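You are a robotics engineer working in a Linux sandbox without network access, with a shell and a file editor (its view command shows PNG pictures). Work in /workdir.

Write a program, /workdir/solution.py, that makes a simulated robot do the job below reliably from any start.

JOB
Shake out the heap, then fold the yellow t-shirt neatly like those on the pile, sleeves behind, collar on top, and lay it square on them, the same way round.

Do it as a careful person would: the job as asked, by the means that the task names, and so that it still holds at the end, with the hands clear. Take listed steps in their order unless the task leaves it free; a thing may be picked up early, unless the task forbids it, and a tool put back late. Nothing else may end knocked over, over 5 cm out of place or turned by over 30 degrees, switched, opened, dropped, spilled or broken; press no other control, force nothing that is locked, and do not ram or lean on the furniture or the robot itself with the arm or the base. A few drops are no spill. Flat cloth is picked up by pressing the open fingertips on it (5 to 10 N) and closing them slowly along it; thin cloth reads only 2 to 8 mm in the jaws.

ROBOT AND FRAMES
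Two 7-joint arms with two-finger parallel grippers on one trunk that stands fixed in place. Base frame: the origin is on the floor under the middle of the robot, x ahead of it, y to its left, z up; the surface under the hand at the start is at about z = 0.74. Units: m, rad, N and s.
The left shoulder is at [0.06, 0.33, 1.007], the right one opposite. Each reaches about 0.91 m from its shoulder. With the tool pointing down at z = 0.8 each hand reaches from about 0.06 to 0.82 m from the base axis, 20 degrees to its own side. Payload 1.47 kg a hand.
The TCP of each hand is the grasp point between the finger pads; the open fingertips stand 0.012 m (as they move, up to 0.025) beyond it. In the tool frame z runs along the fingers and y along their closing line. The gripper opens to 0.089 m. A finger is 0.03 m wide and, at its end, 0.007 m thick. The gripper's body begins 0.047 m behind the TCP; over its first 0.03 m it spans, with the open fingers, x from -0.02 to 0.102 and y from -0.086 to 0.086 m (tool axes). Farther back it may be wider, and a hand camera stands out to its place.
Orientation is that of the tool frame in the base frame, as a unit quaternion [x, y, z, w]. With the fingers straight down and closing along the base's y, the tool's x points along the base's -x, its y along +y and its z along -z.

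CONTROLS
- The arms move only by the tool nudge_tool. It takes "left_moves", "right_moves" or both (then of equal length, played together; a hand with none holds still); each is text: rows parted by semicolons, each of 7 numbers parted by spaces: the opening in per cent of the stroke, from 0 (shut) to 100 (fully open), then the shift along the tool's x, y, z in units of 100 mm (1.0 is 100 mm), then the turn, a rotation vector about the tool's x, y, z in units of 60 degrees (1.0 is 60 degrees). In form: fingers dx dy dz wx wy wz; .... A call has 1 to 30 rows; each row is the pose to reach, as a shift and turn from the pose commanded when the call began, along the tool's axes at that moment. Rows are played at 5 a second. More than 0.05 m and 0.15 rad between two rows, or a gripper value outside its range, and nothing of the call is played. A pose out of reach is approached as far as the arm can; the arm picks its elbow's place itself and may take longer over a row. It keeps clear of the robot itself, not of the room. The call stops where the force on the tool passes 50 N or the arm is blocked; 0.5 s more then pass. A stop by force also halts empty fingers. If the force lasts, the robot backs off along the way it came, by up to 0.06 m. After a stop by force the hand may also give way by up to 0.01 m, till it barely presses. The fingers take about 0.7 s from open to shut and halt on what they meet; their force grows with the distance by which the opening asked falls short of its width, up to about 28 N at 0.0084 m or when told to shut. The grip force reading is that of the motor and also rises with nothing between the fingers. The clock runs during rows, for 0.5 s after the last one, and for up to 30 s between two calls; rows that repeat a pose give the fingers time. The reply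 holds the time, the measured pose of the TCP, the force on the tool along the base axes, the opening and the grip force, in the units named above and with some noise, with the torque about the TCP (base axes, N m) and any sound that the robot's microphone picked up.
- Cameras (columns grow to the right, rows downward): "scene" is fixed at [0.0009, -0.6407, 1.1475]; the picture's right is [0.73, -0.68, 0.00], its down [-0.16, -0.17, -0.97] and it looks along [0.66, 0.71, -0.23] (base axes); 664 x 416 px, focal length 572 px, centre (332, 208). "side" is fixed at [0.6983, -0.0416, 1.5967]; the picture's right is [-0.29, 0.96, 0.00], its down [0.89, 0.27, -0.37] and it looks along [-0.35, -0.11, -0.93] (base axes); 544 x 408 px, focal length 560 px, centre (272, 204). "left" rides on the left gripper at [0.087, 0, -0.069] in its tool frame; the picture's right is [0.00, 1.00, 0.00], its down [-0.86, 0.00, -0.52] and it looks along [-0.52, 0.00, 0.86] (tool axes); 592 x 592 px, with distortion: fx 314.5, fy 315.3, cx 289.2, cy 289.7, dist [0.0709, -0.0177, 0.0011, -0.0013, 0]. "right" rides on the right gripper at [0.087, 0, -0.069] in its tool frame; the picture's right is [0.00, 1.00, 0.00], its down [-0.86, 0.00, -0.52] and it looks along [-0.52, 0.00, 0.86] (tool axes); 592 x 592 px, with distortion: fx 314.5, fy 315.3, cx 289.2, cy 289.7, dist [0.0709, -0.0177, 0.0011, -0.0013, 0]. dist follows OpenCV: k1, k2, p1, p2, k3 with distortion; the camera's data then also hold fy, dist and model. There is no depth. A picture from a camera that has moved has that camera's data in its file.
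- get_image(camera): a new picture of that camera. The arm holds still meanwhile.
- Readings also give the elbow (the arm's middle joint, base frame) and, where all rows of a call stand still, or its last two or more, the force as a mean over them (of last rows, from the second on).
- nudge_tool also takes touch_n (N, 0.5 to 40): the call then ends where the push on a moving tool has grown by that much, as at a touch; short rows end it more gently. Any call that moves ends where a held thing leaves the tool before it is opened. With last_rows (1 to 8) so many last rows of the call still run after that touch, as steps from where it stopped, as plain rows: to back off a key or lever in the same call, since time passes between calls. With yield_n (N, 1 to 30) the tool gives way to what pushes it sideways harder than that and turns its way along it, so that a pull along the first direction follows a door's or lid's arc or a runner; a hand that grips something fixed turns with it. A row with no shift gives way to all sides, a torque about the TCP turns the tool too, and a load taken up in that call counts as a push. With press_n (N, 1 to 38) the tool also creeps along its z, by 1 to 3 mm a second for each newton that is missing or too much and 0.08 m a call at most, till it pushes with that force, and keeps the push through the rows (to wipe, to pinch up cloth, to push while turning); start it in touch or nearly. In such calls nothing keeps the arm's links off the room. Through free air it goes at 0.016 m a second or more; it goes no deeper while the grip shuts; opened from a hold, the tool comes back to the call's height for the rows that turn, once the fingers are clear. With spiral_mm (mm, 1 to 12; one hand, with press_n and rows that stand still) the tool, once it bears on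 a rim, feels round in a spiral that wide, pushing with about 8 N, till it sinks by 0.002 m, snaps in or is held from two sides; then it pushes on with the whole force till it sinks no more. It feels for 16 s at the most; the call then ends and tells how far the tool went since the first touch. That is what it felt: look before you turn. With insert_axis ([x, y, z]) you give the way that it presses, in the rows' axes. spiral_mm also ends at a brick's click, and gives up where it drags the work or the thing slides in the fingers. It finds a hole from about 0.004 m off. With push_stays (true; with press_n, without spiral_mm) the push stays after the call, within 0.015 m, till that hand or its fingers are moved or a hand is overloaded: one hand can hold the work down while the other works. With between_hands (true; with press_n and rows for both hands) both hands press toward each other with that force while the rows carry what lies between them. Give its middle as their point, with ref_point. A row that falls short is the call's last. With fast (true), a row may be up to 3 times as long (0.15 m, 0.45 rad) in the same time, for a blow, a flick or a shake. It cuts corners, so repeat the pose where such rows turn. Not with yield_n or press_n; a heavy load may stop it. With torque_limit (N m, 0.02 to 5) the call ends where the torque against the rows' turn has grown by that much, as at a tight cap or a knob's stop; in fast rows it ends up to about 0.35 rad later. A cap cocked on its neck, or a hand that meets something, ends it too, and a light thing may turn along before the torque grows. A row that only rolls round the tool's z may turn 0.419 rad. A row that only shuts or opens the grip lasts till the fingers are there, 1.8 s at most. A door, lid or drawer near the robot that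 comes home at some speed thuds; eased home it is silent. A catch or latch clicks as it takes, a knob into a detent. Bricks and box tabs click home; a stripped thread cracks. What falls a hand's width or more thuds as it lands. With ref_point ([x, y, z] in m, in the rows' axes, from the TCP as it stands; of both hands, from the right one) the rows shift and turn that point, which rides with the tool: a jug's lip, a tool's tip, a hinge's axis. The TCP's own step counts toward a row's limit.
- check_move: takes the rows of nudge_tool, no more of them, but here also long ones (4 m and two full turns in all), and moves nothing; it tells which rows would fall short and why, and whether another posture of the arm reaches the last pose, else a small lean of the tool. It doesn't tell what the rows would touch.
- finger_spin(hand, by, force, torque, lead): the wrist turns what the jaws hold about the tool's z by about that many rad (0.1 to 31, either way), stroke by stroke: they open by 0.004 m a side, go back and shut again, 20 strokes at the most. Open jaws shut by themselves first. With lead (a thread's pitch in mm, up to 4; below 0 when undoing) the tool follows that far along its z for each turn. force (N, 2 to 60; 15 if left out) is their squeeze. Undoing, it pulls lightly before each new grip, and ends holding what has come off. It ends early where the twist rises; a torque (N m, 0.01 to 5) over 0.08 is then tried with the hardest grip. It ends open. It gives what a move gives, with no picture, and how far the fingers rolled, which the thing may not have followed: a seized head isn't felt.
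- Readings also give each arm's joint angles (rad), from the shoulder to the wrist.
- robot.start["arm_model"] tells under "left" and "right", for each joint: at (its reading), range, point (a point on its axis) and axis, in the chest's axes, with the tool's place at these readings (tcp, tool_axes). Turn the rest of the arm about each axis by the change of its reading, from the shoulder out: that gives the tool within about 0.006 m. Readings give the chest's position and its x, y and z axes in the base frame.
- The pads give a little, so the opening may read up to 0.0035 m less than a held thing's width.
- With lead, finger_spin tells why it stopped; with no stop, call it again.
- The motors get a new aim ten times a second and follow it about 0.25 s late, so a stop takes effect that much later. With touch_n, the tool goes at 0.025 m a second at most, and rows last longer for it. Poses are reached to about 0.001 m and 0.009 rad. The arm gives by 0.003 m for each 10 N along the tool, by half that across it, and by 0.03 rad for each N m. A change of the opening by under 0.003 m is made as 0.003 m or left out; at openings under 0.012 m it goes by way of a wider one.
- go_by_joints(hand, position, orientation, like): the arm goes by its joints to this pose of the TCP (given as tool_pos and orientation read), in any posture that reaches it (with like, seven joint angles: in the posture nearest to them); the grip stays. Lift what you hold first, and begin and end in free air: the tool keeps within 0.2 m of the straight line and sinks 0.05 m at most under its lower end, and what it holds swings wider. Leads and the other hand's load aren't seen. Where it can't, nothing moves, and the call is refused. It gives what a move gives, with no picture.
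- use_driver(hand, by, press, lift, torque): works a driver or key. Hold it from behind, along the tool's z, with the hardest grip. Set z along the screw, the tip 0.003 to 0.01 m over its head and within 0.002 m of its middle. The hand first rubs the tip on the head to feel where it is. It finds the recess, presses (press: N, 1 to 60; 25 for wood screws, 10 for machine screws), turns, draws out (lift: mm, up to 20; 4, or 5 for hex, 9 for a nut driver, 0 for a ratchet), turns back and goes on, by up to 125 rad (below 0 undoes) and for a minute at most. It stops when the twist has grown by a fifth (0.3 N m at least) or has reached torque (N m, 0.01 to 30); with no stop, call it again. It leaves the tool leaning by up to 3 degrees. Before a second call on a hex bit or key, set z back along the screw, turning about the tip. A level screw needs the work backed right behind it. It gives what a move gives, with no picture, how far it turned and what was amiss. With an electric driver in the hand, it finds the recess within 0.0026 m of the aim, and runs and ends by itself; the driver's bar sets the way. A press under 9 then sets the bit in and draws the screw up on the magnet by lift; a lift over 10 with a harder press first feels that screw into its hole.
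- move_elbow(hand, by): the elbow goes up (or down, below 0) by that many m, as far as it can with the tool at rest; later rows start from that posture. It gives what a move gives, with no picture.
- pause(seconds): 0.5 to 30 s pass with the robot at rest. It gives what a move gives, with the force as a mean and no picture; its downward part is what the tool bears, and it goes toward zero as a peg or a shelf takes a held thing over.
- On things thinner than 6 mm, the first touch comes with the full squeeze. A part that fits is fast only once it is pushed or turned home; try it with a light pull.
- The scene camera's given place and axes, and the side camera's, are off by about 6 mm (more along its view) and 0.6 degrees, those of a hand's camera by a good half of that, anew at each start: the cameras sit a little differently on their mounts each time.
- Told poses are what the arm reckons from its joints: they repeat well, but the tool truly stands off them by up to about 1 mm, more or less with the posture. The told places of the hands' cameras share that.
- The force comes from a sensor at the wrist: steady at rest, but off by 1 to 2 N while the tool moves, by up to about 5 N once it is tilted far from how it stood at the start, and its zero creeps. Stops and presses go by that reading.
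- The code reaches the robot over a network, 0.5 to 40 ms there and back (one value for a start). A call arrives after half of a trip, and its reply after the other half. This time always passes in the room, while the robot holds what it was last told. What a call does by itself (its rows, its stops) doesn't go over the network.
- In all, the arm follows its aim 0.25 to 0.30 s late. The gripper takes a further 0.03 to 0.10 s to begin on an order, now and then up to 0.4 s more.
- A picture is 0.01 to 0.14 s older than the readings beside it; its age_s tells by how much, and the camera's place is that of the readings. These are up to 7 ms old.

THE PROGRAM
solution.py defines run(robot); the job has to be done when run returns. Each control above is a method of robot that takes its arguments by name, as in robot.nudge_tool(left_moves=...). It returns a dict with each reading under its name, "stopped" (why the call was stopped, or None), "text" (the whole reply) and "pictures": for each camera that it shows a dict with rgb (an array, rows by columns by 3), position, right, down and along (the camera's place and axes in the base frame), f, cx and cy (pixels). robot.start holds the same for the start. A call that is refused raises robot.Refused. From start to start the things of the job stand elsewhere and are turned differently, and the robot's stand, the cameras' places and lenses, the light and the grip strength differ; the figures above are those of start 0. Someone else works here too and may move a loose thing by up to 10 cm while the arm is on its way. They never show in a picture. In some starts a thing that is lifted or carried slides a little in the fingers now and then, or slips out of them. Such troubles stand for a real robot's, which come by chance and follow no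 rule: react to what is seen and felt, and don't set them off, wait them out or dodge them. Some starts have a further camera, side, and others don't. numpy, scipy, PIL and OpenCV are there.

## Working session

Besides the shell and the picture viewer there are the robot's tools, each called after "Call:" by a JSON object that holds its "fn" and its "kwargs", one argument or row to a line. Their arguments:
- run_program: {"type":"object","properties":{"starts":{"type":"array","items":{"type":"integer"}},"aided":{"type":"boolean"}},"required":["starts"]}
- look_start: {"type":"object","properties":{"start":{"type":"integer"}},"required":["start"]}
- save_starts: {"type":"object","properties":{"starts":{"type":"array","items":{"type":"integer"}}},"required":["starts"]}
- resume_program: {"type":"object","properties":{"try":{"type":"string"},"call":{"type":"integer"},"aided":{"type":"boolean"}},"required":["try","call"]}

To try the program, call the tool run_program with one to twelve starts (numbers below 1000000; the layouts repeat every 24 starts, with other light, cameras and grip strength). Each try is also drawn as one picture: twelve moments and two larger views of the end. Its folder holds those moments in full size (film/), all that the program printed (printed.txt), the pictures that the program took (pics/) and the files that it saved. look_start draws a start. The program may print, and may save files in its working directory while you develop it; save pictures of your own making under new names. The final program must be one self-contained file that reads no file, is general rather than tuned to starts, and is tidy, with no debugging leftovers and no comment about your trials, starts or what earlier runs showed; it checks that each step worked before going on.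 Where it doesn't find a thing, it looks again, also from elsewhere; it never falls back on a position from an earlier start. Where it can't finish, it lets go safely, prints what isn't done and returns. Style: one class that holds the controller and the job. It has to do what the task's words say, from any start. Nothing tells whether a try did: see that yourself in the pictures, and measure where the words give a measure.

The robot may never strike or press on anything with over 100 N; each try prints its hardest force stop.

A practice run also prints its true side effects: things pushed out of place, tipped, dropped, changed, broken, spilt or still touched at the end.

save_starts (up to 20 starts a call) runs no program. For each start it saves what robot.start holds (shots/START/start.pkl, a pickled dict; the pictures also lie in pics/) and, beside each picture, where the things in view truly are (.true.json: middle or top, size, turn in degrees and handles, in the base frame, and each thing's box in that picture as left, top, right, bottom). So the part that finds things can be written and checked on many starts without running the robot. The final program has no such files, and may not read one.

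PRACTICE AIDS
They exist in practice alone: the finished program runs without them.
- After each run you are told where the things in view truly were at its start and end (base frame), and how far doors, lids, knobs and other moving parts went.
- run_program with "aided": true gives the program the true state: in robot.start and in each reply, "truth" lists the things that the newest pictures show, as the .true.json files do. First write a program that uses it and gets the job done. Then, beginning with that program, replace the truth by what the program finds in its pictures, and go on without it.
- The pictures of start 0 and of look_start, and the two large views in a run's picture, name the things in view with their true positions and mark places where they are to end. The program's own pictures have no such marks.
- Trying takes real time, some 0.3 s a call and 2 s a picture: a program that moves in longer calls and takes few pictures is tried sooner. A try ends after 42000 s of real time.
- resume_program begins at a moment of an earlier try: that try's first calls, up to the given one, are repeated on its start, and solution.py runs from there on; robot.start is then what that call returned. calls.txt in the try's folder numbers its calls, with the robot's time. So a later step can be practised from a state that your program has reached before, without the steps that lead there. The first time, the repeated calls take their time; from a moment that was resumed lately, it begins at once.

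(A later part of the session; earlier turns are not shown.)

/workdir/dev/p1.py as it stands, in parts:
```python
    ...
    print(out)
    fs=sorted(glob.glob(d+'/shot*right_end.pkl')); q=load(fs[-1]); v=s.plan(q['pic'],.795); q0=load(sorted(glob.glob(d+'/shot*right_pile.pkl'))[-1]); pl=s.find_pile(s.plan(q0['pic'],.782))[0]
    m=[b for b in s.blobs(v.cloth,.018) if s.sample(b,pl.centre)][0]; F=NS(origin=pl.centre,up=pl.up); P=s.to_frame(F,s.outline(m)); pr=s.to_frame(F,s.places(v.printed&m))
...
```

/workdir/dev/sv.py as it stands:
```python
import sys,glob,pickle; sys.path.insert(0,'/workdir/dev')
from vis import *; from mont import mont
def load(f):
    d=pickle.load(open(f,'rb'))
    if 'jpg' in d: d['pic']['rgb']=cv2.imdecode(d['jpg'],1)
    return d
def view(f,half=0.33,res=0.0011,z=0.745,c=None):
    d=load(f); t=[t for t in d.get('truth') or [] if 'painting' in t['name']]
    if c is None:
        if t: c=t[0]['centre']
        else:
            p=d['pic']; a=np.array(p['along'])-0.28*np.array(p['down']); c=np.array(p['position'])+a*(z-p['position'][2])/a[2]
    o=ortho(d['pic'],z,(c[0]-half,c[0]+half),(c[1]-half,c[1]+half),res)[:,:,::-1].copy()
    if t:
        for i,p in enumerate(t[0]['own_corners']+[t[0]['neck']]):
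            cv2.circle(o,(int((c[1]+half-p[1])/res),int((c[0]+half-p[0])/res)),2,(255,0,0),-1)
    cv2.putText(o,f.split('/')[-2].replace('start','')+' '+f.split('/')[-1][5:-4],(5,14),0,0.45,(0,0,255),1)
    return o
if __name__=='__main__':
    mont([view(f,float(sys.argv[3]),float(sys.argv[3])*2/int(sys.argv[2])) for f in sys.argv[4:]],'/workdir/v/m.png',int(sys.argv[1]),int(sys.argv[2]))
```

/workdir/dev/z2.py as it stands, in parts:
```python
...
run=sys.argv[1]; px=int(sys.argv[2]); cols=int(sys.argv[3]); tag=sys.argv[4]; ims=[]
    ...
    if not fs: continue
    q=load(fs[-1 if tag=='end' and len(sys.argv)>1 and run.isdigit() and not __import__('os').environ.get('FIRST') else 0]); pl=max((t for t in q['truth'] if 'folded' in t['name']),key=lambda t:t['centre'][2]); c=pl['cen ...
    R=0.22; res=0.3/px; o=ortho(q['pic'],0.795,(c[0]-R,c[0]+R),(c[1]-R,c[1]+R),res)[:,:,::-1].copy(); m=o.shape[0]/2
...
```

Call:
{"fn": "run_program", "kwargs": {
  "starts": [192,195,200,201,203,204,209,210,211,213,214,215],
  "aided": true
}}

```text
start 192: the program ran to its end; ended at 831 s after 435 calls; force stops 1, the hardest at 131 N; side effects: none; picture: runs/024_start192/film.png
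truly, at the start (base frame, m): yellow painting t-shirt middle [0.581, -0.052, 0.772], its own corners (two of the hem, then the upper outer ends) [[0.66, -0.063, 0.741], [0.587, -0.057, 0.741], [0.551, 0.054, 0.741], [0.621, -0.138, 0.741]], the middle of its top edge [0.503, -0.015, 0.745], 21% lying open; folded yellow t-shirt middle [0.646, -0.321, 0.771], turned -99.0 degrees; folded yellow t-shirt middle [0.656, -0.324, 0.75], turned -101.0 degrees
truly, at the end (base frame, m): yellow painting t-shirt middle [0.635, -0.317, 0.796], its own corners (two of the hem, then the upper outer ends) [[0.689, -0.282, 0.801], [0.721, -0.369, 0.79], [0.631, -0.343, 0.794], [0.623, -0.287, 0.795]], the middle of its top edge [0.739, -0.327, 0.783], 25% lying open; white wavy ring middle [0.59, -0.567, 0.745], turned -38.0 degrees

start 195: the program ran to its end; ended at 304 s after 168 calls; force stops 0; side effects: none; picture: runs/024_start195/film.png
truly, at the start (base frame, m): yellow painting t-shirt middle [0.518, 0.137, 0.772], its own corners (two of the hem, then the upper outer ends) [[0.593, 0.109, 0.741], [0.523, 0.131, 0.741], [0.513, 0.247, 0.741], [0.538, 0.044, 0.741]], the middle of its top edge [0.451, 0.191, 0.745], 20% lying open; folded yellow t-shirt middle [0.655, -0.157, 0.771], turned -93.0 degrees; folded yellow t-shirt middle [0.665, -0.158, 0.75], turned -96.0 degrees
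truly, at the end (base frame, m): yellow painting t-shirt middle [0.642, -0.155, 0.795], its own corners (two of the hem, then the upper outer ends) [[0.712, -0.134, 0.791], [0.705, -0.188, 0.791], [0.656, -0.166, 0.793], [0.636, -0.118, 0.79]], the middle of its top edge [0.754, -0.16, 0.783], 27% lying open; white wavy ring middle [0.59, -0.367, 0.745], turned -38.0 degrees; orange wavy ring middle [0.59, -0.492, 0.745], turned -97.0 degrees

start 200: the program ran to its end; ended at 881 s after 447 calls; force stops 0; side effects: none; picture: runs/024_start200/film.png
truly, at the start (base frame, m): yellow painting t-shirt middle [0.565, 0.36, 0.772], its own corners (two of the hem, then the upper outer ends) [[0.643, 0.376, 0.741], [0.572, 0.357, 0.741], [0.502, 0.45, 0.741], [0.631, 0.291, 0.741]], the middle of its top edge [0.479, 0.37, 0.745], 20% lying open; folded yellow t-shirt middle [0.538, 0.064, 0.771], turned -69.0 degrees; folded yellow t-shirt middle [0.546, 0.073, 0.75], turned -72.0 degrees; white wavy ring middle [0.59, -0.167, 0.745], turned -38.0 degrees; white wavy ring middle [0.71, -0.167, 0.745], turned -83.0 degrees; orange wavy ring middle [0.59, -0.292, 0.745], turned -97.0 degrees
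truly, at the end (base frame, m): yellow painting t-shirt middle [0.475, 0.386, 0.768], its own corners (two of the hem, then the upper outer ends) [[0.48, 0.48, 0.742], [0.516, 0.436, 0.742], [0.47, 0.378, 0.772], [0.466, 0.416, 0.772]], the middle of its top edge [0.515, 0.427, 0.753], 18% lying open; orange wavy ring middle [0.59, -0.292, 0.745], turned -97.0 degrees

start 201: the program ran to its end; ended at 485 s after 243 calls; force stops 0; side effects: none; picture: runs/024_start201/film.png
truly, at the start (base frame, m): yellow painting t-shirt middle [0.579, -0.049, 0.772], its own corners (two of the hem, then the upper outer ends) [[0.655, -0.027, 0.741], [0.586, -0.051, 0.741], [0.509, 0.037, 0.741], [0.649, -0.112, 0.741]], the middle of its top edge [0.493, -0.045, 0.745], 20% lying open; folded yellow t-shirt middle [0.559, -0.308, 0.771], turned -75.0 degrees; folded yellow t-shirt middle [0.568, -0.295, 0.75], turned -78.0 degrees
truly, at the end (base frame, m): yellow painting t-shirt middle [0.547, -0.307, 0.795], its own corners (two of the hem, then the upper outer ends) [[0.618, -0.265, 0.791], [0.64, -0.321, 0.79], [0.54, -0.312, 0.794], [0.553, -0.297, 0.788]], the middle of its top edge [0.653, -0.283, 0.783], 26% lying open; white wavy ring middle [0.54, -0.518, 0.745], turned -38.0 degrees; folded yellow t-shirt middle [0.559, -0.308, 0.771], turned -75.0 degrees; folded yellow t-shirt middle [0.568, -0.295, 0.75], turned -78.0 degrees

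start 203: the program ran to its end; ended at 309 s after 175 calls; force stops 0; side effects: none; picture: runs/024_start203/film.png
truly, at the start (base frame, m): yellow painting t-shirt middle [0.529, -0.003, 0.772], its own corners (two of the hem, then the upper outer ends) [[0.608, -0.001, 0.741], [0.535, -0.007, 0.741], [0.483, 0.098, 0.741], [0.581, -0.082, 0.741]], the middle of its top edge [0.446, 0.022, 0.745], 21% lying open; folded yellow t-shirt middle [0.59, -0.236, 0.771], turned -73.0 degrees; folded yellow t-shirt middle [0.6, -0.225, 0.75], turned -76.0 degrees; white wavy ring middle [0.59, -0.467, 0.745], turned -38.0 degrees
truly, at the end (base frame, m): yellow painting t-shirt middle [0.582, -0.242, 0.797], its own corners (two of the hem, then the upper outer ends) [[0.645, -0.193, 0.797], [0.666, -0.246, 0.797], [0.58, -0.266, 0.793], [0.6, -0.229, 0.798]], the middle of its top edge [0.68, -0.215, 0.783], 26% lying open; folded yellow t-shirt middle [0.59, -0.236, 0.771], turned -73.0 degrees; white wavy ring middle [0.59, -0.467, 0.745], turned -38.0 degrees

start 204: the program ran to its end; ended at 306 s after 163 calls; force stops 0; side effects: none; picture: runs/024_start204/film.png
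truly, at the start (base frame, m): yellow painting t-shirt middle [0.63, -0.202, 0.772], its own corners (two of the hem, then the upper outer ends) [[0.706, -0.224, 0.741], [0.635, -0.207, 0.741], [0.617, -0.092, 0.741], [0.656, -0.293, 0.741]], the middle of its top edge [0.559, -0.152, 0.745], 20% lying open; folded yellow t-shirt middle [0.642, -0.446, 0.771], turned -73.0 degrees; folded yellow t-shirt middle [0.651, -0.435, 0.75], turned -75.0 degrees; white wavy ring middle [0.59, -0.667, 0.745], turned -38.0 degrees; white wavy ring middle [0.71, -0.667, 0.745], turned -83.0 degrees
truly, at the end (base frame, m): yellow painting t-shirt middle [0.635, -0.442, 0.796], its own corners (two of the hem, then the upper outer ends) [[0.696, -0.401, 0.791], [0.702, -0.453, 0.792], [0.633, -0.498, 0.79], [0.631, -0.41, 0.791]], the middle of its top edge [0.751, -0.417, 0.783], 28% lying open; white wavy ring middle [0.59, -0.667, 0.745], turned -38.0 degrees

start 209: the program ran to its end; ended at 677 s after 347 calls; force stops 1, the hardest at 110 N; side effects: none; picture: runs/024_start209/film.png
truly, at the start (base frame, m): yellow painting t-shirt middle [0.525, -0.017, 0.772], its own corners (two of the hem, then the upper outer ends) [[0.604, -0.023, 0.741], [0.531, -0.021, 0.741], [0.489, 0.088, 0.741], [0.569, -0.1, 0.741]], the middle of its top edge [0.445, 0.017, 0.745], 21% lying open; folded yellow t-shirt middle [0.621, -0.286, 0.771], turned -108.0 degrees; folded yellow t-shirt middle [0.63, -0.284, 0.75], turned -110.0 degrees
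truly, at the end (base frame, m): yellow painting t-shirt middle [0.555, 0.086, 0.745], its own corners (two of the hem, then the upper outer ends) [[0.348, -0.052, 0.746], [0.337, 0.239, 0.752], [0.648, 0.274, 0.749], [0.649, -0.061, 0.741]], the middle of its top edge [0.746, 0.066, 0.742], 89% lying open

start 210: the program ran to its end; ended at 302 s after 173 calls; force stops 0; side effects: none; picture: runs/024_start210/film.png
truly, at the start (base frame, m): yellow painting t-shirt middle [0.47, 0.065, 0.772], its own corners (two of the hem, then the upper outer ends) [[0.548, 0.081, 0.741], [0.477, 0.063, 0.741], [0.408, 0.157, 0.741], [0.535, -0.003, 0.741]], the middle of its top edge [0.384, 0.076, 0.745], 20% lying open
truly, at the end (base frame, m): yellow painting t-shirt middle [0.677, -0.211, 0.795], its own corners (two of the hem, then the upper outer ends) [[0.744, -0.171, 0.792], [0.749, -0.222, 0.789], [0.689, -0.222, 0.791], [0.678, -0.21, 0.804]], the middle of its top edge [0.786, -0.198, 0.783], 26% lying open; white wavy ring middle [0.54, -0.417, 0.745], turned -38.0 degrees

start 211: the program ran to its end; ended at 466 s after 251 calls; force stops 0; side effects: none; picture: runs/024_start211/film.png
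truly, at the start (base frame, m): yellow painting t-shirt middle [0.544, 0.034, 0.772], its own corners (two of the hem, then the upper outer ends) [[0.621, 0.015, 0.741], [0.55, 0.029, 0.741], [0.526, 0.143, 0.741], [0.574, -0.055, 0.741]], the middle of its top edge [0.471, 0.08, 0.745], 21% lying open
truly, at the end (base frame, m): yellow painting t-shirt middle [0.729, -0.197, 0.799], its own corners (two of the hem, then the upper outer ends) [[0.801, -0.165, 0.791], [0.801, -0.219, 0.795], [0.712, -0.208, 0.793], [0.755, -0.194, 0.807]], the middle of its top edge [0.842, -0.213, 0.798], 24% lying open

start 213: the program ran to its end; ended at 789 s after 401 calls; force stops 0; side effects: none; picture: runs/024_start213/film.png
truly, at the start (base frame, m): yellow painting t-shirt middle [0.63, -0.032, 0.772], its own corners (two of the hem, then the upper outer ends) [[0.709, -0.039, 0.741], [0.636, -0.036, 0.741], [0.596, 0.074, 0.741], [0.672, -0.116, 0.741]], the middle of its top edge [0.55, 0.004, 0.745], 21% lying open; folded yellow t-shirt middle [0.612, -0.27, 0.771], turned -95.0 degrees; folded yellow t-shirt middle [0.622, -0.273, 0.75], turned -98.0 degrees; white wavy ring middle [0.59, -0.467, 0.745], turned -38.0 degrees
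truly, at the end (base frame, m): yellow painting t-shirt middle [0.602, -0.269, 0.795], its own corners (two of the hem, then the upper outer ends) [[0.697, -0.25, 0.791], [0.68, -0.309, 0.791], [0.556, -0.337, 0.795], [0.628, -0.291, 0.797]], the middle of its top edge [0.717, -0.277, 0.783], 28% lying open

start 214: the program ran to its end; ended at 318 s after 177 calls; force stops 0; side effects: none; picture: runs/024_start214/film.png
truly, at the start (base frame, m): yellow painting t-shirt middle [0.495, -0.027, 0.772], its own corners (two of the hem, then the upper outer ends) [[0.573, -0.034, 0.741], [0.501, -0.031, 0.741], [0.461, 0.079, 0.741], [0.537, -0.111, 0.741]], the middle of its top edge [0.415, 0.009, 0.745], 20% lying open
truly, at the end (base frame, m): yellow painting t-shirt middle [0.743, -0.22, 0.796], its own corners (two of the hem, then the upper outer ends) [[0.818, -0.19, 0.798], [0.825, -0.245, 0.795], [0.742, -0.242, 0.794], [0.728, -0.169, 0.802]], the middle of its top edge [0.852, -0.227, 0.783], 27% lying open; white wavy ring middle [0.59, -0.467, 0.745], turned -38.0 degrees; orange wavy ring middle [0.59, -0.592, 0.745], turned -97.0 degrees

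start 215: the program ran to its end; ended at 588 s after 282 calls; force stops 0; side effects: none; picture: runs/024_start215/film.png
truly, at the start (base frame, m): yellow painting t-shirt middle [0.576, -0.004, 0.772], its own corners (two of the hem, then the upper outer ends) [[0.655, 0.003, 0.741], [0.583, -0.008, 0.741], [0.524, 0.093, 0.741], [0.633, -0.079, 0.741]], the middle of its top edge [0.492, 0.016, 0.745], 20% lying open; folded yellow t-shirt middle [0.58, -0.322, 0.771], turned -107.0 degrees; folded yellow t-shirt middle [0.589, -0.321, 0.75], turned -109.0 degrees
truly, at the end (base frame, m): yellow painting t-shirt middle [0.565, -0.318, 0.795], its own corners (two of the hem, then the upper outer ends) [[0.643, -0.328, 0.788], [0.622, -0.361, 0.792], [0.565, -0.378, 0.793], [0.573, -0.311, 0.787]], the middle of its top edge [0.675, -0.357, 0.783], 29% lying open; folded yellow t-shirt middle [0.58, -0.322, 0.771], turned -107.0 degrees
```

```bash
cd /workdir; for n in 192 209; do echo == $n; grep -n -B7 -A4 ">>" runs/024_start$n/log.txt | cut -c1-290 | head -60; done
```

```text
== 192
24-[22 39.2|80]   . nudge 1 {'fast': True} L[0.550 0.052 0.894] F[-0.3, -0.3, 0.0] g0.0440/0 q(0.5 0.4 0.1 1.8 -0.0 1.0 -0.7) R[0.623 -0.144 0.894] F[0.1, 0.1, 0.2] g0.0448/0 q(0.4 0.5 -0.0 1.6 0.0 1.1 1.6)
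25-[23 41.1|109]   . nudge 3  L[0.549 0.053 0.775] F[-0.2, -0.2, 0.2] g0.0440/0 q(0.5 0.6 0.1 1.9 -0.1 0.7 -0.7) R[0.625 -0.143 0.775] F[0.0, 0.0, 0.1] g0.0448/0 q(0.4 0.7 -0.0 1.7 0.0 0.8 1.6)
26-[24 42.4|150]   . nudge 4 {'press_n': 7} L[0.550 0.052 0.766] F[-1.5, 0.9, 6.2] g0.0444/1 q(0.5 0.6 0.1 1.8 -0.1 0.7 -0.7) R[0.626 -0.143 0.767] F[0.2, -0.1, 5.3] g0.0452/1 q(0.4 0.7 -0.0 1.7 0.0 0.8 1.6)
27-[25 48.0|419]   . nudge 10 {'press_n': 7} L[0.550 0.050 0.767] F[-2.2, -0.9, 7.3] g0.0048/27 q(0.5 0.6 0.1 1.9 -0.1 0.7 -0.7) R[0.627 -0.142 0.769] F[1.4, 0.7, 7.2] g0.0044/28 q(0.4 0.7 -0.0 1.7 0.0 0.8 1.5)
28-[26 51.8|612]   . nudge 12  L[0.454 0.165 1.171] F[-0.1, -0.6, -0.1] g0.0048/27 q(0.3 -0.1 0.1 1.6 0.0 1.7 -1.2) R[0.452 -0.040 1.167] F[0.1, -0.1, 0.0] g0.0044/28 q(0.6 0.1 0.0 1.3 -0.0 1.7 2.2)
29-[27 56.1|765]   . nudge 19 {'touch_n': 2.5} L[0.454 0.255 1.172] F[0.1, -0.3, -0.1] g0.0048/28 q(0.2 -0.2 -0.0 1.7 -0.0 1.7 -1.4) R[0.451 -0.131 1.168] F[0.1, 0.4, 0.0] g0.0044/28 q(0.5 -0.1 -0.0 1.5 -0.0 1.7 2.0)
30-[28 58.2|850]   . nudge 19 {'touch_n': 2.5} L[0.454 0.281 1.172] F[-0.1, -2.0, -0.4] g0.0048/28 q(0.2 -0.2 -0.1 1.7 -0.0 1.7 -1.4) R[0.450 -0.156 1.168] F[0.1, 1.9, -0.1] g0.0044/28 q(0.5 -0.1 -0.1 1.6 -0.0 1.7 2.0)
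31:[28 58.2|850]   >> stopped in row 8 (left hand): the force on the tool changed by as much as was asked; the commanded pose now lies on the row's line, as far along as the tool got
32-[29 60.0|909]   . nudge 6 {'fast': True} L[0.452 0.273 1.175] F[-0.1, -0.7, -0.2] g0.0048/28 q(0.2 -0.2 -0.1 1.7 -0.0 1.7 -1.4) R[0.452 -0.149 1.175] F[0.0, 0.7, -0.2] g0.0044/27 q(0.5 -0.1 -0.0 1.5 -0.0 1.7 2.0)
33-[30 64.5|1085]   . nudge 16  L[0.672 0.274 0.789] F[-0.2, -0.8, -0.4] g0.0048/28 q(0.2 0.7 -0.1 1.6 0.1 0.9 -1.5) R[0.672 -0.147 0.791] F[-0.1, 0.6, 0.0] g0.0044/28 q(0.3 0.8 -0.1 1.4 0.1 0.9 1.8)
34-[31 66.0|1124]   . nudge 4  L[0.671 0.273 0.839] F[-0.3, -0.2, -0.1] g0.0288/0 q(0.2 0.6 -0.1 1.6 0.1 1.0 -1.5) R[0.671 -0.147 0.840] F[0.0, 0.2, -0.2] g0.0284/0 q(0.3 0.7 -0.1 1.4 0.1 1.0 1.8)
35-  print: corners 19 0 True
--
194-[177 338.4|4708]   . go_by 1 {'hand': 'right', 'like': '[0.482 0.300 0.000 1.800 0.000 1.100 1.934]'} R[0.518 -0.089 0.894] F[0.0, 0.1, -0.1] g0.0888/0 q(0.5 0.2 -0.0 2.0 0.0 0.9 1.9)
195-[178 339.7|4710]   . nudge 1 {'fast': True} L[0.487 0.152 0.894] F[0.1, 0.0, -0.2] g0.0448/0 q(0.4 0.1 -0.0 2.2 0.0 0.9 2.1) R[0.518 -0.092 0.895] F[-0.1, -0.1, 0.2] g0.0448/0 q(0.5 0.2 -0.0 2.0 0.0 0.9 1.9)
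196-[179 340.9|4720]   . nudge 3  L[0.487 0.153 0.774] F[0.2, 0.1, 0.3] g0.0448/0 q(0.4 0.3 -0.0 2.3 0.0 0.6 2.1) R[0.518 -0.089 0.774] F[0.0, 0.1, 0.5] g0.0448/0 q(0.5 0.4 -0.1 2.0 0.1 0.6 1.9)
197-[180 342.2|4745]   . nudge 4 {'press_n': 7} L[0.489 0.153 0.766] F[0.2, 0.5, 4.6] g0.0452/1 q(0.4 0.3 -0.0 2.3 0.0 0.5 2.1) R[0.519 -0.089 0.767] F[0.1, -0.2, 4.7] g0.0452/0 q(0.5 0.5 -0.1 2.1 0.1 0.6 1.9)
198-[181 351.5|4946]   . nudge 10 {'press_n': 7} L[0.490 0.152 0.768] F[1.4, 0.6, 7.1] g0.0052/28 q(0.4 0.3 -0.0 2.3 0.0 0.5 2.1) R[0.520 -0.089 0.769] F[1.5, -0.3, 7.2] g0.0076/12 q(0.5 0.5 -0.1 2.1 0.1 0.6 1.9)
199-[182 354.6|5006]   . nudge 11  L[0.452 0.183 1.171] F[0.0, -0.3, -0.2] g0.0052/28 q(0.4 -0.1 -0.0 1.6 -0.0 1.7 1.9) R[0.454 -0.057 1.170] F[0.1, 0.3, -0.4] g0.0068/10 q(0.6 0.1 -0.0 1.3 0.0 1.7 2.2)
200-[183 357.4|5071]   . nudge 19 {'touch_n': 2.5} L[0.453 0.227 1.171] F[0.1, -2.0, -0.2] g0.0052/28 q(0.3 -0.2 -0.1 1.6 -0.0 1.7 1.8) R[0.454 -0.101 1.170] F[0.2, 2.1, -0.4] g0.0068/10 q(0.6 0.0 -0.0 1.4 -0.0 1.7 2.1)
201:[183 357.4|5071]   >> stopped in row 11 (left hand): the force on the tool changed by as much as was asked; the commanded pose now lies on the row's line, as far along as the tool got
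202-[184 359.2|5111]   . nudge 6 {'fast': True} L[0.452 0.219 1.175] F[-0.2, -0.7, -0.5] g0.0052/28 q(0.3 -0.2 -0.0 1.6 -0.0 1.7 1.9) R[0.452 -0.094 1.175] F[-0.2, 0.6, -0.3] g0.0068/9 q(0.6 -0.0 -0.0 1.4 0.0 1.7 2.1)
203-[185 363.7|5218]   . nudge 16  L[0.672 0.218 0.790] F[-0.2, -0.4, 0.1] g0.0052/28 q(0.2 0.7 -0.1 1.5 0.0 0.9 1.7) R[0.672 -0.093 0.791] F[-0.1, 0.5, 0.1] g0.0068/10 q(0.4 0.8 -0.1 1.3 0.1 1.0 1.9)
204-[186 366.4|5258]   . nudge 4  L[0.672 0.218 0.840] F[0.1, -0.4, -0.3] g0.0280/0 q(0.2 0.6 -0.1 1.5 0.0 1.0 1.7) R[0.672 -0.093 0.840] F[0.1, 0.0, 0.1] g0.0280/0 q(0.4 0.8 -0.1 1.3 0.1 1.1 1.9)
205-  print: corners 12 0 True
206-[187 368.0|5261]   . nudge 1 {'fast': True} L[0.672 0.218 0.894] F[0.0, -0.2, -0.2] g0.0280/0 q(0.2 0.6 -0.1 1.4 0.0 1.1 1.7) R[0.672 -0.093 0.892] F[0.0, 0.1, 0.3] g0.0280/0 q(0.4 0.7 -0.1 1.2 0.0 1.2 1.9)
207-[188 371.8|5269]   . go_by 1 {'hand': 'right', 'like': '[-0.485 0.300 0.000 1.800 0.000 1.100 -0.085]'} R[0.361 -0.488 1.104] F[0.1, 0.0, 0.2] g0.0280/0 q(-0.5 -0.5 -0.0 2.1 -0.0 1.5 -0.1)
208-[189 373.8|5273]   . go_by 1 {'hand': 'left', 'like': '[0.911 0.300 0.000 1.800 0.000 1.100 0.911]'} L[0.390 0.062 1.197] F[0.0, -1.5, -1.1] g0.0280/0 q(1.0 -0.4 -0.0 1.9 -0.4 1.3 1.0)
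209-[190 374.9|5276]   . nudge 3 {'fast': True} L[0.391 0.062 1.197] F[0.1, -1.4, -0.8] g0.0888/0 q(1.0 -0.4 -0.0 1.9 -0.4 1.3 0.9) R[0.359 -0.488 1.104] F[0.1, 0.2, 0.2] g0.0888/0 q(-0.5 -0.5 -0.0 2.1 -0.0 1.5 -0.1)
210-[191 374.9|5277]   pic left lay [0.689 0.215 0.742 0.490 0.094 0.752 0.543 -0.054 0.767 0.506 0.058 0.746] [0.576 -0.076 0.748] 0.35 0.792 [0.490 0.094 0.563 -0.122 0.697 -0.086 0.683 0.223]
211-[192 377.8|5284]   . go_by 1 {'hand': 'left', 'like': '[0.620 0.300 0.000 1.800 0.000 1.100 0.490]'} L[0.687 -0.083 0.898] F[0.2, -0.6, -0.3] g0.0888/0 q(0.6 1.0 -0.1 0.8 -0.0 1.1 0.5)
212:[193 377.8|5284]   >> refused go_by_joints right it found no way there; nothing moved
213-[194 379.3|5288]   . nudge 5 {'fast': True} L[0.693 -0.071 0.892] F[5.1, 11.0, -5.0] g0.0440/0 q(0.6 1.0 -0.1 0.8 -0.0 1.1 0.5) R[0.571 -0.142 0.913] F[-4.8, -11.6, 5.0] g0.0444/0 q(-0.1 0.3 0.5 1.9 -0.1 1.0 0.3)
214:[194 379.3|5288]   >> right hand out of reach, approached as far as the arm can: row 5 (row 5: the arm would meet the other arm; short by 0.037 m and 0.052 rad)
215-  print: corners 10 0 False
216:[195 379.3|5289]   >> refused go_by_joints right it found no way there; nothing moved
217-[196 381.8|5294]   . go_by 1 {'hand': 'left', 'like': '[0.911 0.300 0.000 1.800 0.000 1.100 0.911]'} L[0.391 0.062 1.197] F[0.4, -1.4, -0.8] g0.0440/0 q(0.9 -0.4 -0.0 1.9 -0.4 1.3 0.9)
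218-[197 383.5|5297]   . nudge 6 {'fast': True} L[0.391 0.062 1.197] F[-0.1, -1.4, -0.8] g0.0888/0 q(0.9 -0.4 -0.0 1.9 -0.4 1.3 0.9) R[0.377 -0.483 1.115] F[0.3, -0.1, 0.2] g0.0888/0 q(-0.5 -0.4 0.0 2.0 -0.0 1.5 -0.1)
219-[198 383.5|5298]   pic left lay [0.689 0.215 0.742 0.490 0.094 0.752 0.543 -0.054 0.767 0.506 0.058 0.746] [0.576 -0.076 0.748] 0.35 0.792 [0.490 0.094 0.563 -0.122 0.697 -0.086 0.683 0.223]
220-[199 386.4|5304]   . go_by 1 {'hand': 'left', 'like': '[0.617 0.300 0.000 1.800 0.000 1.100 0.487]'} L[0.681 -0.081 0.897] F[-0.1, -0.1, -0.8] g0.0888/0 q(0.6 1.0 -0.1 0.8 -0.0 1.2 0.5)
221:[200 386.4|5304]   >> refused go_by_joints right it found no way there; nothing moved
222-[201 388.1|5309]   . nudge 5 {'fast': True} L[0.688 -0.069 0.892] F[7.5, 10.8, -5.2] g0.0440/0 q(0.6 1.0 -0.1 0.9 -0.0 1.1 0.5) R[0.560 -0.140 0.917] F[-7.5, -11.6, 4.8] g0.0440/0 q(-0.1 0.3 0.5 1.9 -0.2 1.0 0.3)
223:[201 388.1|5309]   >> right hand out of reach, approached as far as the arm can: row 5 (row 5: the arm would meet the other arm; short by 0.054 m and 0.07 rad)
224-  print: corners 10 1 False
225:[202 388.1|5310]   >> refused go_by_joints right it found no way there; nothing moved
226:[203 388.1|5311]   >> refused go_by_joints left it found no way there; nothing moved
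227-[204 390.1|5316]   . nudge 6 {'fast': True} L[0.380 0.048 1.199] F[-0.1, -1.7, -0.6] g0.0884/0 q(1.0 -0.4 -0.0 1.9 -0.5 1.3 1.0) R[0.377 -0.484 1.117] F[0.1, 0.3, 0.1] g0.0888/0 q(-0.5 -0.4 0.0 2.0 -0.0 1.6 -0.1)
228-[205 390.1|5316]   pic left lay [0.689 0.215 0.742 0.490 0.094 0.752 0.543 -0.054 0.767 0.506 0.058 0.746] [0.576 -0.076 0.748] 0.35 0.792 [0.490 0.094 0.563 -0.122 0.697 -0.086 0.683 0.223]
229-[206 392.3|5321]   . go_by 1 {'hand': 'left', 'like': '[0.676 0.300 0.000 1.800 0.000 1.100 0.960]'} L[0.586 -0.092 0.894] F[-0.1, -0.4, 0.0] g0.0884/0 q(0.7 0.8 0.0 1.1 -0.0 1.3 1.0)
230:[207 392.3|5321]   >> refused go_by_joints right it found no way there; nothing moved
231-[208 393.7|5325]   . nudge 5 {'fast': True} L[0.594 -0.079 0.888] F[7.2, 12.9, -6.7] g0.0532/0 q(0.6 0.8 0.0 1.1 0.0 1.3 0.9) R[0.593 -0.194 0.958] F[-6.6, -13.0, 6.4] g0.0528/0 q(-0.1 0.3 0.4 1.7 -0.1 1.2 0.2)
232:[208 393.7|5325]   >> right hand out of reach, approached as far as the arm can: row 4 (row 4: the arm would meet the other arm; short by 0.049 m and 0.052 rad)
233-  print: corners 10 2 False
234:[209 393.7|5326]   >> refused go_by_joints right it found no way there; nothing moved
235:[210 393.7|5327]   >> refused go_by_joints left it found no way there; nothing moved
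236-[211 395.5|5331]   . nudge 6 {'fast': True} L[0.378 0.050 1.200] F[0.4, -1.2, -0.8] g0.0884/0 q(0.8 -0.4 0.1 2.0 -0.4 1.3 0.9) R[0.358 -0.476 1.110] F[-0.1, 0.2, 0.3] g0.0888/0 q(-0.5 -0.5 0.0 2.1 -0.0 1.5 -0.1)
237-[212 395.5|5332]   pic left lay [0.689 0.215 0.742 0.490 0.094 0.752 0.543 -0.054 0.767 0.506 0.058 0.746] [0.576 -0.076 0.748] 0.35 0.792 [0.490 0.094 0.563 -0.122 0.697 -0.086 0.683 0.223]
238-[213 397.8|5336]   . go_by 1 {'hand': 'left', 'like': '[0.705 0.300 0.000 1.800 0.000 1.100 0.979]'} L[0.575 -0.108 0.895] F[0.8, 0.2, 0.1] g0.0884/0 q(0.7 0.8 -0.0 1.0 0.0 1.3 1.0)
239:[214 397.8|5336]   >> refused go_by_joints right it found no way there; nothing moved
240-[215 399.2|5340]   . nudge 5 {'fast': True} L[0.575 -0.108 0.894] F[0.4, 0.8, -0.2] g0.0532/0 q(0.7 0.8 -0.0 1.1 0.0 1.3 1.0) R[0.573 -0.227 0.971] F[-0.9, -1.9, 0.7] g0.0532/0 q(-0.2 0.2 0.4 1.8 -0.1 1.2 0.3)
== 209
24-[22 38.6|81]   . nudge 1 {'fast': True} L[0.488 0.089 0.895] F[0.1, 0.1, -0.1] g0.0444/0 q(0.4 0.2 0.1 2.1 -0.0 0.9 -0.7) R[0.569 -0.098 0.895] F[0.3, 0.2, 0.5] g0.0444/0 q(0.4 0.4 0.0 1.8 -0.0 1.0 1.6)
25-[23 39.8|92]   . nudge 3  L[0.488 0.091 0.775] F[0.1, 0.1, 0.1] g0.0444/0 q(0.5 0.4 0.0 2.2 -0.0 0.6 -0.7) R[0.571 -0.098 0.775] F[0.3, -0.1, 0.8] g0.0444/0 q(0.4 0.6 0.0 1.9 -0.0 0.7 1.6)
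26-[24 41.1|139]   . nudge 4 {'press_n': 7} L[0.488 0.091 0.766] F[-0.7, 1.1, 5.7] g0.0448/1 q(0.5 0.4 0.0 2.2 -0.0 0.6 -0.7) R[0.572 -0.098 0.768] F[-1.2, -0.7, 6.5] g0.0448/1 q(0.4 0.6 0.0 1.9 -0.0 0.7 1.6)
27-[25 48.9|585]   . nudge 10 {'press_n': 7} L[0.488 0.089 0.767] F[-1.7, 0.2, 7.2] g0.0060/5 q(0.5 0.4 0.0 2.2 -0.0 0.6 -0.7) R[0.572 -0.097 0.770] F[1.2, 0.6, 6.9] g0.0076/10 q(0.4 0.6 0.0 1.9 -0.0 0.7 1.6)
28-[26 51.7|716]   . nudge 11  L[0.451 0.199 1.172] F[0.5, 0.2, -0.4] g0.0056/4 q(0.4 -0.2 -0.0 1.6 -0.0 1.7 -1.2) R[0.454 -0.001 1.168] F[0.4, 0.6, -0.5] g0.0072/10 q(0.6 0.2 0.1 1.2 -0.0 1.8 2.3)
29-[27 56.0|866]   . nudge 19 {'touch_n': 2.5} L[0.452 0.288 1.173] F[0.0, -0.3, -0.1] g0.0056/4 q(0.3 -0.2 -0.1 1.7 -0.0 1.7 -1.4) R[0.453 -0.091 1.169] F[0.2, 0.6, 0.0] g0.0072/9 q(0.5 0.0 0.0 1.4 -0.0 1.7 2.1)
30-[28 58.1|929]   . nudge 19 {'touch_n': 2.5} L[0.452 0.315 1.172] F[-0.1, -2.3, 0.0] g0.0056/4 q(0.3 -0.2 -0.2 1.7 -0.0 1.7 -1.5) R[0.453 -0.117 1.170] F[0.2, 2.5, 0.0] g0.0072/9 q(0.5 -0.0 -0.0 1.5 -0.0 1.7 2.1)
31:[28 58.1|929]   >> stopped in row 8 (right hand): the force on the tool changed by as much as was asked; the commanded pose now lies on the row's line, as far along as the tool got
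32-[29 59.9|996]   . nudge 6 {'fast': True} L[0.452 0.306 1.175] F[-0.1, -0.7, -0.1] g0.0056/4 q(0.3 -0.2 -0.2 1.7 -0.0 1.7 -1.5) R[0.452 -0.110 1.175] F[0.1, 0.9, -0.1] g0.0072/9 q(0.5 -0.0 0.0 1.5 0.0 1.7 2.1)
33-[30 64.4|1162]   . nudge 16  L[0.671 0.305 0.790] F[0.0, -0.8, -0.1] g0.0056/4 q(0.2 0.7 -0.2 1.6 0.1 0.9 -1.6) R[0.672 -0.112 0.791] F[-0.3, 0.8, 0.5] g0.0072/9 q(0.4 0.8 -0.0 1.4 0.0 1.0 1.9)
34-[31 66.8|1196]   . nudge 4  L[0.672 0.304 0.839] F[0.1, 0.2, 0.2] g0.0284/0 q(0.2 0.6 -0.2 1.6 0.1 1.0 -1.6) R[0.673 -0.112 0.840] F[0.1, 0.2, 0.3] g0.0280/0 q(0.4 0.7 -0.0 1.3 0.0 1.1 1.9)
35-  print: corners 18 0 True
--
208-[191 355.0|5011]   . nudge 1 {'fast': True} L[0.527 0.179 0.895] F[0.0, 0.9, 0.2] g0.0448/0 q(0.4 0.1 -0.1 2.1 0.0 0.9 1.7) R[0.509 -0.057 0.894] F[0.3, 0.4, 0.5] g0.0448/0 q(0.4 0.3 0.1 1.9 -0.0 0.9 -0.9)
209-[192 356.3|5025]   . nudge 3  L[0.526 0.180 0.774] F[0.0, 0.8, 1.0] g0.0448/0 q(0.4 0.4 -0.1 2.2 0.1 0.6 1.7) R[0.509 -0.058 0.774] F[0.0, 0.1, 1.0] g0.0448/0 q(0.4 0.5 0.1 2.0 -0.1 0.7 -0.8)
210-[193 357.7|5055]   . nudge 4 {'press_n': 7} L[0.527 0.180 0.770] F[-0.7, 1.5, 5.2] g0.0452/1 q(0.4 0.4 -0.1 2.2 0.1 0.6 1.7) R[0.510 -0.058 0.769] F[0.1, 0.1, 3.9] g0.0452/0 q(0.4 0.5 0.1 2.0 -0.1 0.6 -0.8)
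211-[194 359.8|5107]   . nudge 4 {'press_n': 7} L[0.528 0.180 0.770] F[-0.2, 0.7, 6.5] g0.0428/1 q(0.4 0.4 -0.1 2.2 0.1 0.6 1.7) R[0.511 -0.057 0.768] F[-0.2, -0.6, 6.8] g0.0444/0 q(0.4 0.5 0.1 2.0 -0.1 0.6 -0.8)
212-[195 364.4|5237]   . nudge 10 {'press_n': 7} L[0.527 0.180 0.770] F[-1.3, 0.7, 7.1] g0.0040/21 q(0.4 0.4 -0.1 2.2 0.1 0.6 1.7) R[0.511 -0.058 0.769] F[0.7, 0.2, 6.5] g0.0076/20 q(0.4 0.5 0.1 2.0 -0.1 0.6 -0.8)
213-[196 367.9|5322]   . nudge 11  L[0.453 0.216 1.171] F[-0.1, 0.7, 0.2] g0.0040/21 q(0.4 -0.2 -0.1 1.6 -0.0 1.7 1.9) R[0.451 -0.019 1.169] F[0.3, 0.2, -0.2] g0.0076/19 q(0.5 0.2 0.2 1.3 -0.0 1.7 -0.9)
214-[197 370.8|5386]   . nudge 19 {'touch_n': 2.5} L[0.453 0.261 1.171] F[0.0, -0.7, 0.4] g0.0040/22 q(0.4 -0.2 -0.1 1.7 -0.0 1.7 1.8) R[0.451 -0.066 1.170] F[0.4, 1.7, 0.0] g0.0076/19 q(0.4 0.0 0.2 1.4 -0.0 1.7 -1.0)
215:[197 370.8|5386]   >> stopped in row 12 (right hand): the force on the tool changed by as much as was asked; the commanded pose now lies on the row's line, as far along as the tool got
216-[198 372.6|5426]   . nudge 6 {'fast': True} L[0.452 0.254 1.175] F[-0.2, 0.2, 0.3] g0.0040/21 q(0.3 -0.2 -0.1 1.7 -0.0 1.7 1.8) R[0.452 -0.057 1.175] F[0.4, 1.0, -0.1] g0.0072/19 q(0.4 0.1 0.2 1.3 -0.0 1.7 -0.9)
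217-[199 377.1|5532]   . nudge 16  L[0.671 0.254 0.790] F[-0.1, -0.1, 0.7] g0.0040/21 q(0.2 0.7 -0.1 1.6 0.1 0.9 1.6) R[0.671 -0.058 0.789] F[-0.2, 0.6, 1.0] g0.0072/19 q(0.3 0.9 0.1 1.2 -0.1 1.0 -1.1)
218-[200 379.5|5568]   . nudge 4  L[0.671 0.253 0.839] F[-0.2, 0.7, 0.6] g0.0288/0 q(0.2 0.6 -0.1 1.5 0.1 1.0 1.6) R[0.672 -0.058 0.839] F[0.1, 0.3, 0.6] g0.0284/0 q(0.3 0.8 0.1 1.2 -0.1 1.1 -1.1)
219-  print: corners 15 0 True
220-[201 381.1|5571]   . nudge 1 {'fast': True} L[0.671 0.254 0.894] F[0.1, 0.6, 0.5] g0.0288/0 q(0.2 0.6 -0.1 1.5 0.1 1.1 1.6) R[0.671 -0.058 0.892] F[0.3, 0.3, 0.2] g0.0284/0 q(0.3 0.8 0.1 1.1 -0.1 1.2 -1.1)
221-[202 384.1|5577]   . go_by 1 {'hand': 'right', 'like': '[-0.386 0.300 0.000 1.800 0.000 1.100 0.014]'} R[0.361 -0.452 1.105] F[0.4, 0.4, 0.4] g0.0284/0 q(-0.4 -0.5 -0.0 2.1 -0.0 1.5 0.0)
222-[203 386.1|5582]   . go_by 1 {'hand': 'left', 'like': '[0.840 0.300 0.000 1.800 0.000 1.100 0.840]'} L[0.390 0.098 1.195] F[-0.4, 0.7, 1.0] g0.0288/0 q(0.7 -0.5 0.0 2.0 -0.4 1.3 0.8)
223-[204 388.0|5587]   . nudge 3 {'fast': True} L[0.391 0.098 1.198] F[-0.2, 0.9, 0.7] g0.0884/0 q(0.7 -0.5 0.0 2.0 -0.4 1.3 0.8) R[0.359 -0.453 1.105] F[0.3, 0.3, 0.2] g0.0888/0 q(-0.4 -0.5 -0.0 2.1 -0.0 1.5 0.0)
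224-[205 388.0|5588]   pic left lay [0.687 0.273 0.742 0.516 0.158 0.742 0.599 0.037 0.748 0.517 0.087 0.746] [0.621 -0.042 0.750] 0.38 0.795 [0.477 0.139 0.590 -0.086 0.698 -0.051 0.687 0.273]
225-[206 390.8|5595]   . go_by 1 {'hand': 'left', 'like': '[0.610 0.300 0.000 1.800 0.000 1.100 0.815]'} L[0.680 -0.063 0.896] F[0.0, 0.9, 0.9] g0.0884/0 q(0.6 1.0 -0.1 0.8 -0.1 1.2 0.8)
226:[207 390.8|5595]   >> refused go_by_joints right it found no way there; nothing moved
227-[208 392.4|5599]   . nudge 5 {'fast': True} L[0.680 -0.064 0.897] F[0.0, 0.7, 0.5] g0.0440/0 q(0.6 1.0 -0.1 0.8 -0.1 1.2 0.8) R[0.568 -0.137 0.930] F[0.1, 0.7, 0.5] g0.0440/0 q(-0.0 0.3 0.4 1.8 -0.1 1.1 0.4)
228:[208 392.4|5599]   >> right hand out of reach, approached as far as the arm can: row 5 (row 5: the arm would meet the other arm; short by 0.088 m and 0.105 rad)
229-  print: corners 7 0 False
230-[209 394.8|5604]   . go_by 1 {'hand': 'right', 'like': '[-0.386 0.300 0.000 1.800 0.000 1.100 0.014]'} R[0.361 -0.452 1.105] F[0.2, 0.2, 0.4] g0.0440/0 q(-0.4 -0.5 -0.0 2.1 -0.0 1.5 0.0)
231-[210 397.2|5609]   . go_by 1 {'hand': 'left', 'like': '[0.840 0.300 0.000 1.800 0.000 1.100 0.840]'} L[0.390 0.098 1.197] F[-0.2, 1.0, 0.8] g0.0440/0 q(0.8 -0.5 0.0 2.0 -0.4 1.3 0.8)
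232-[211 399.2|5613]   . nudge 3 {'fast': True} L[0.391 0.098 1.197] F[0.2, 1.0, 0.7] g0.0888/0 q(0.8 -0.5 0.0 2.0 -0.4 1.3 0.9) R[0.359 -0.452 1.104] F[0.4, 0.4, 0.5] g0.0888/0 q(-0.4 -0.5 -0.0 2.1 -0.0 1.5 0.0)
233-[212 399.2|5614]   pic left lay [0.687 0.273 0.742 0.516 0.158 0.742 0.599 0.037 0.748 0.517 0.087 0.746] [0.621 -0.042 0.750] 0.38 0.795 [0.477 0.139 0.590 -0.086 0.698 -0.051 0.687 0.273]
234-[213 401.9|5620]   . go_by 1 {'hand': 'left', 'like': '[0.601 0.300 0.000 1.800 0.000 1.100 0.806]'} L[0.676 -0.059 0.896] F[-0.1, 0.8, 0.4] g0.0888/0 q(0.7 1.0 -0.1 0.8 0.0 1.2 0.8)
235:[214 401.9|5620]   >> refused go_by_joints right it found no way there; nothing moved
236-[215 403.6|5624]   . nudge 5 {'fast': True} L[0.675 -0.060 0.896] F[-0.2, 0.8, 0.2] g0.0444/0 q(0.7 1.0 -0.1 0.8 0.0 1.2 0.8) R[0.570 -0.135 0.932] F[0.4, 0.4, 0.4] g0.0440/0 q(-0.0 0.3 0.4 1.8 -0.1 1.1 0.4)
237:[215 403.6|5624]   >> right hand out of reach, approached as far as the arm can: row 5 (row 5: the arm would meet the other arm; short by 0.09 m and 0.105 rad)
238-  print: corners 7 1 False
239-[216 405.4|5628]   . go_by 1 {'hand': 'right', 'like': '[-0.386 0.300 0.000 1.800 0.000 1.100 0.014]'} R[0.359 -0.452 1.104] F[0.2, 0.3, 0.5] g0.0440/0 q(-0.4 -0.5 -0.0 2.1 -0.0 1.5 0.0)
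240-[217 407.8|5634]   . go_by 1 {'hand': 'left', 'like': '[0.840 0.300 0.000 1.800 0.000 1.100 0.840]'} L[0.391 0.099 1.196] F[-0.2, 1.4, 0.8] g0.0444/0 q(0.9 -0.5 -0.0 2.0 -0.4 1.3 0.9)
241-[218 409.0|5636]   . nudge 3 {'fast': True} L[0.391 0.098 1.198] F[-0.1, 1.0, 0.8] g0.0888/0 q(0.9 -0.5 -0.0 2.0 -0.4 1.3 0.9) R[0.360 -0.453 1.104] F[0.1, 0.3, 0.4] g0.0884/0 q(-0.4 -0.5 -0.0 2.1 -0.0 1.5 0.0)
242-[219 409.0|5637]   pic left lay [0.687 0.273 0.742 0.516 0.158 0.742 0.599 0.037 0.748 0.517 0.087 0.746] [0.621 -0.042 0.750] 0.38 0.795 [0.477 0.139 0.590 -0.086 0.698 -0.051 0.687 0.273]
243-[220 411.6|5643]   . go_by 1 {'hand': 'left', 'like': '[0.610 0.300 0.000 1.800 0.000 1.100 0.816]'} L[0.616 -0.058 0.894] F[0.0, 0.8, 0.7] g0.0888/0 q(0.6 0.8 0.0 1.0 0.0 1.3 0.8)
244:[221 411.6|5643]   >> refused go_by_joints right it found no way there; nothing moved
245-[222 413.1|5648]   . nudge 5 {'fast': True} L[0.620 -0.051 0.892] F[6.6, 7.1, -2.8] g0.0532/0 q(0.6 0.8 0.0 1.0 0.0 1.3 0.8) R[0.599 -0.153 0.946] F[-6.6, -5.7, 3.4] g0.0524/0 q(-0.0 0.4 0.4 1.7 -0.1 1.1 0.3)
246:[222 413.1|5648]   >> right hand out of reach, approached as far as the arm can: row 4 (row 4: the arm would meet the other arm; short by 0.023 m and 0.017 rad)
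247-  print: corners 9 2 False
248-[223 414.8|5652]   . go_by 1 {'hand': 'right', 'like': '[-0.386 0.300 0.000 1.800 0.000 1.100 0.014]'} R[0.360 -0.452 1.105] F[-0.1, -0.1, 0.5] g0.0528/0 q(-0.4 -0.5 -0.0 2.1 -0.0 1.5 0.0)
249-[224 417.1|5657]   . go_by 1 {'hand': 'left', 'like': '[0.840 0.300 0.000 1.800 0.000 1.100 0.840]'} L[0.390 0.099 1.196] F[-0.6, 0.9, 1.1] g0.0532/0 q(0.8 -0.5 0.0 2.0 -0.4 1.3 0.8)
250-[225 418.2|5659]   . nudge 3 {'fast': True} L[0.391 0.097 1.198] F[-0.2, 0.9, 0.7] g0.0888/0 q(0.8 -0.5 0.0 2.0 -0.4 1.3 0.8) R[0.361 -0.452 1.104] F[0.1, 0.2, 0.4] g0.0888/0 q(-0.4 -0.5 -0.0 2.1 -0.0 1.5 0.0)
251-[226 418.2|5660]   pic left lay [0.687 0.273 0.742 0.516 0.158 0.742 0.599 0.037 0.748 0.517 0.087 0.746] [0.621 -0.042 0.750] 0.38 0.795 [0.477 0.139 0.590 -0.086 0.698 -0.051 0.687 0.273]
252-[227 420.7|5666]   . go_by 1 {'hand': 'left', 'like': '[0.629 0.300 0.000 1.800 0.000 1.100 0.834]'} L[0.614 -0.072 0.894] F[-0.3, 0.4, 0.5] g0.0888/0 q(0.6 0.9 0.0 1.0 -0.0 1.3 0.8)
253:[228 420.7|5666]   >> refused go_by_joints right it found no way there; nothing moved
254-[229 422.1|5669]   . nudge 5 {'fast': True} L[0.619 -0.063 0.890] F[8.7, 9.1, -4.2] g0.0532/0 q(0.6 0.9 0.0 1.0 0.0 1.3 0.8) R[0.602 -0.169 0.953] F[-8.5, -8.3, 5.2] g0.0528/0 q(-0.0 0.3 0.4 1.7 -0.1 1.1 0.3)
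```

```bash
cd /workdir/dev; python3 p4.py 024; grep -H "print: layout" ../runs/024_*/log.txt | sed 's/.*start//'; python3 - <<'E'
s=open('z2.py').read().replace("q=load(fs[-1])","q=load(fs[-1 if tag=='end' and len(sys.argv)>1 and run.isdigit() and not __import__('os').environ.get('FIRST') else 0])")
open('z2.py','w').write(s)
E
FIRST=1 python3 z2.py 024 440 4 end >/dev/null
```

```text
192 | w 0.183 0.162 neck 0.216 sh 0.209 0.214 hem 0.164 0.174 | w 0.185 0.179 neck 0.207 sh 0.198 0.204 hem 0.161 0.168 fold -0.103 0.008 neck 0.104 -0.001 ang -1 top 0.820 drop 0.114 ['0.0080', '0.0072']
195 | w 0.181 0.155 neck 0.219 sh 0.209 0.219 hem 0.163 0.160 | w 0.185 0.172 neck 0.206 sh 0.195 0.206 hem 0.163 0.158 fold -0.107 -0.000 neck 0.099 0.002 ang 1 top 0.822 drop 0.118 ['0.0084', '0.0084']
200 | w 0.172 0.139 neck 0.200 sh 0.209 0.209 hem 0.174 0.172 | w 0.178 0.149 neck 0.203 sh 0.206 0.206 hem 0.178 0.172 fold -0.106 -0.004 neck 0.096 0.021 ang 4 top 0.818 drop 0.128 ['0.0084', '0.0076']
201 | w 0.176 0.154 neck 0.215 sh 0.216 0.219 hem 0.174 0.184 | w 0.179 0.179 neck 0.205 sh 0.197 0.209 hem 0.175 0.184 fold -0.108 0.003 neck 0.097 -0.000 ang -2 top 0.818 drop 0.133 ['0.0086', '0.0090']
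203 | w 0.166 0.119 neck 0.210 sh 0.220 0.229 hem 0.170 0.179 | w 0.167 0.164 neck 0.196 sh 0.195 0.201 hem 0.168 0.175 fold -0.104 0.004 neck 0.092 -0.006 ang -2 top 0.820 drop 0.115 ['0.0076', '0.0083']
204 | w 0.169 0.151 neck 0.220 sh 0.212 0.218 hem 0.161 0.161 | w 0.171 0.181 neck 0.215 sh 0.197 0.212 hem 0.163 0.161 fold -0.101 0.023 neck 0.113 -0.004 ang -8 top 0.826 drop 0.132 ['0.0080', '0.0072']
209 | w 0.175 0.148 neck 0.210 sh 0.220 0.216 hem 0.167 0.165 | w 0.177 0.165 neck 0.195 sh 0.202 0.207 hem 0.166 0.166 fold -0.110 0.005 neck 0.085 0.003 ang -6 top 0.820 drop 0.115 ['0.0084', '0.0084']
210 | w 0.167 0.138 neck 0.221 sh 0.221 0.226 hem 0.171 0.172 | w 0.167 0.161 neck 0.210 sh 0.202 0.217 hem 0.171 0.171 fold -0.115 0.011 neck 0.095 -0.001 ang -4 top 0.820 drop 0.134 ['0.0085', '0.0065']
211 | w 0.161 0.158 neck 0.191 sh 0.144 0.206 hem 0.143 0.161 | w 0.163 0.182 neck 0.197 sh 0.129 0.198 hem 0.142 0.160 fold -0.098 0.008 neck 0.101 -0.013 ang -16 top 0.831 drop 0.124 ['0.0044', '0.0084']
213 | w 0.167 0.149 neck 0.220 sh 0.212 0.217 hem 0.171 0.164 | w 0.167 0.161 neck 0.215 sh 0.204 0.208 hem 0.167 0.165 fold -0.109 0.003 neck 0.106 -0.003 ang -2 top 0.819 drop 0.131 ['0.0096', '0.0072']
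214 | w 0.198 0.148 neck 0.203 sh 0.200 0.200 hem 0.155 0.173 | w 0.198 0.161 neck 0.193 sh 0.196 0.184 hem 0.156 0.167 fold -0.106 0.005 neck 0.087 -0.001 ang -3 top 0.827 drop 0.111 ['0.0079', '0.0073']
215 | w 0.177 0.187 neck 0.219 sh 0.213 0.217 hem 0.168 0.160 | w 0.176 0.195 neck 0.213 sh 0.202 0.208 hem 0.173 0.164 fold -0.112 0.001 neck 0.101 -0.006 ang -3 top 0.819 drop 0.137 ['0.0080', '0.0075']
192/log.txt:  print: layout 0 (0.5, 0.2, 0.04, 0, 'end')
195/log.txt:  print: layout 3 (0.5, 0.4, 0.045, 0.015, None)
200/log.txt:  print: layout 8 (0.57, 0.2, 0.04, 0.015, 'end')
201/log.txt:  print: layout 9 (0.57, 0.4, 0.045, 0, 'shake_by_hem')
203/log.txt:  print: layout 11 (0.5, 0.2, 0.045, 0, None)
204/log.txt:  print: layout 12 (0.57, 0.3, 0.04, 0, None)
209/log.txt:  print: layout 17 (0.5, 0.4, 0.04, 0, 'end')
210/log.txt:  print: layout 18 (0.57, 0.4, 0.04, 0.015, None)
211/log.txt:  print: layout 19 (0.57, 0.2, 0.045, 0.015, 'shake_by_corners')
213/log.txt:  print: layout 21 (0.57, 0.2, 0.045, 0, 'end')
214/log.txt:  print: layout 22 (0.5, 0.2, 0.04, 0.015, None)
215/log.txt:  print: layout 23 (0.57, 0.4, 0.04, 0, 'shake_by_hem')
```

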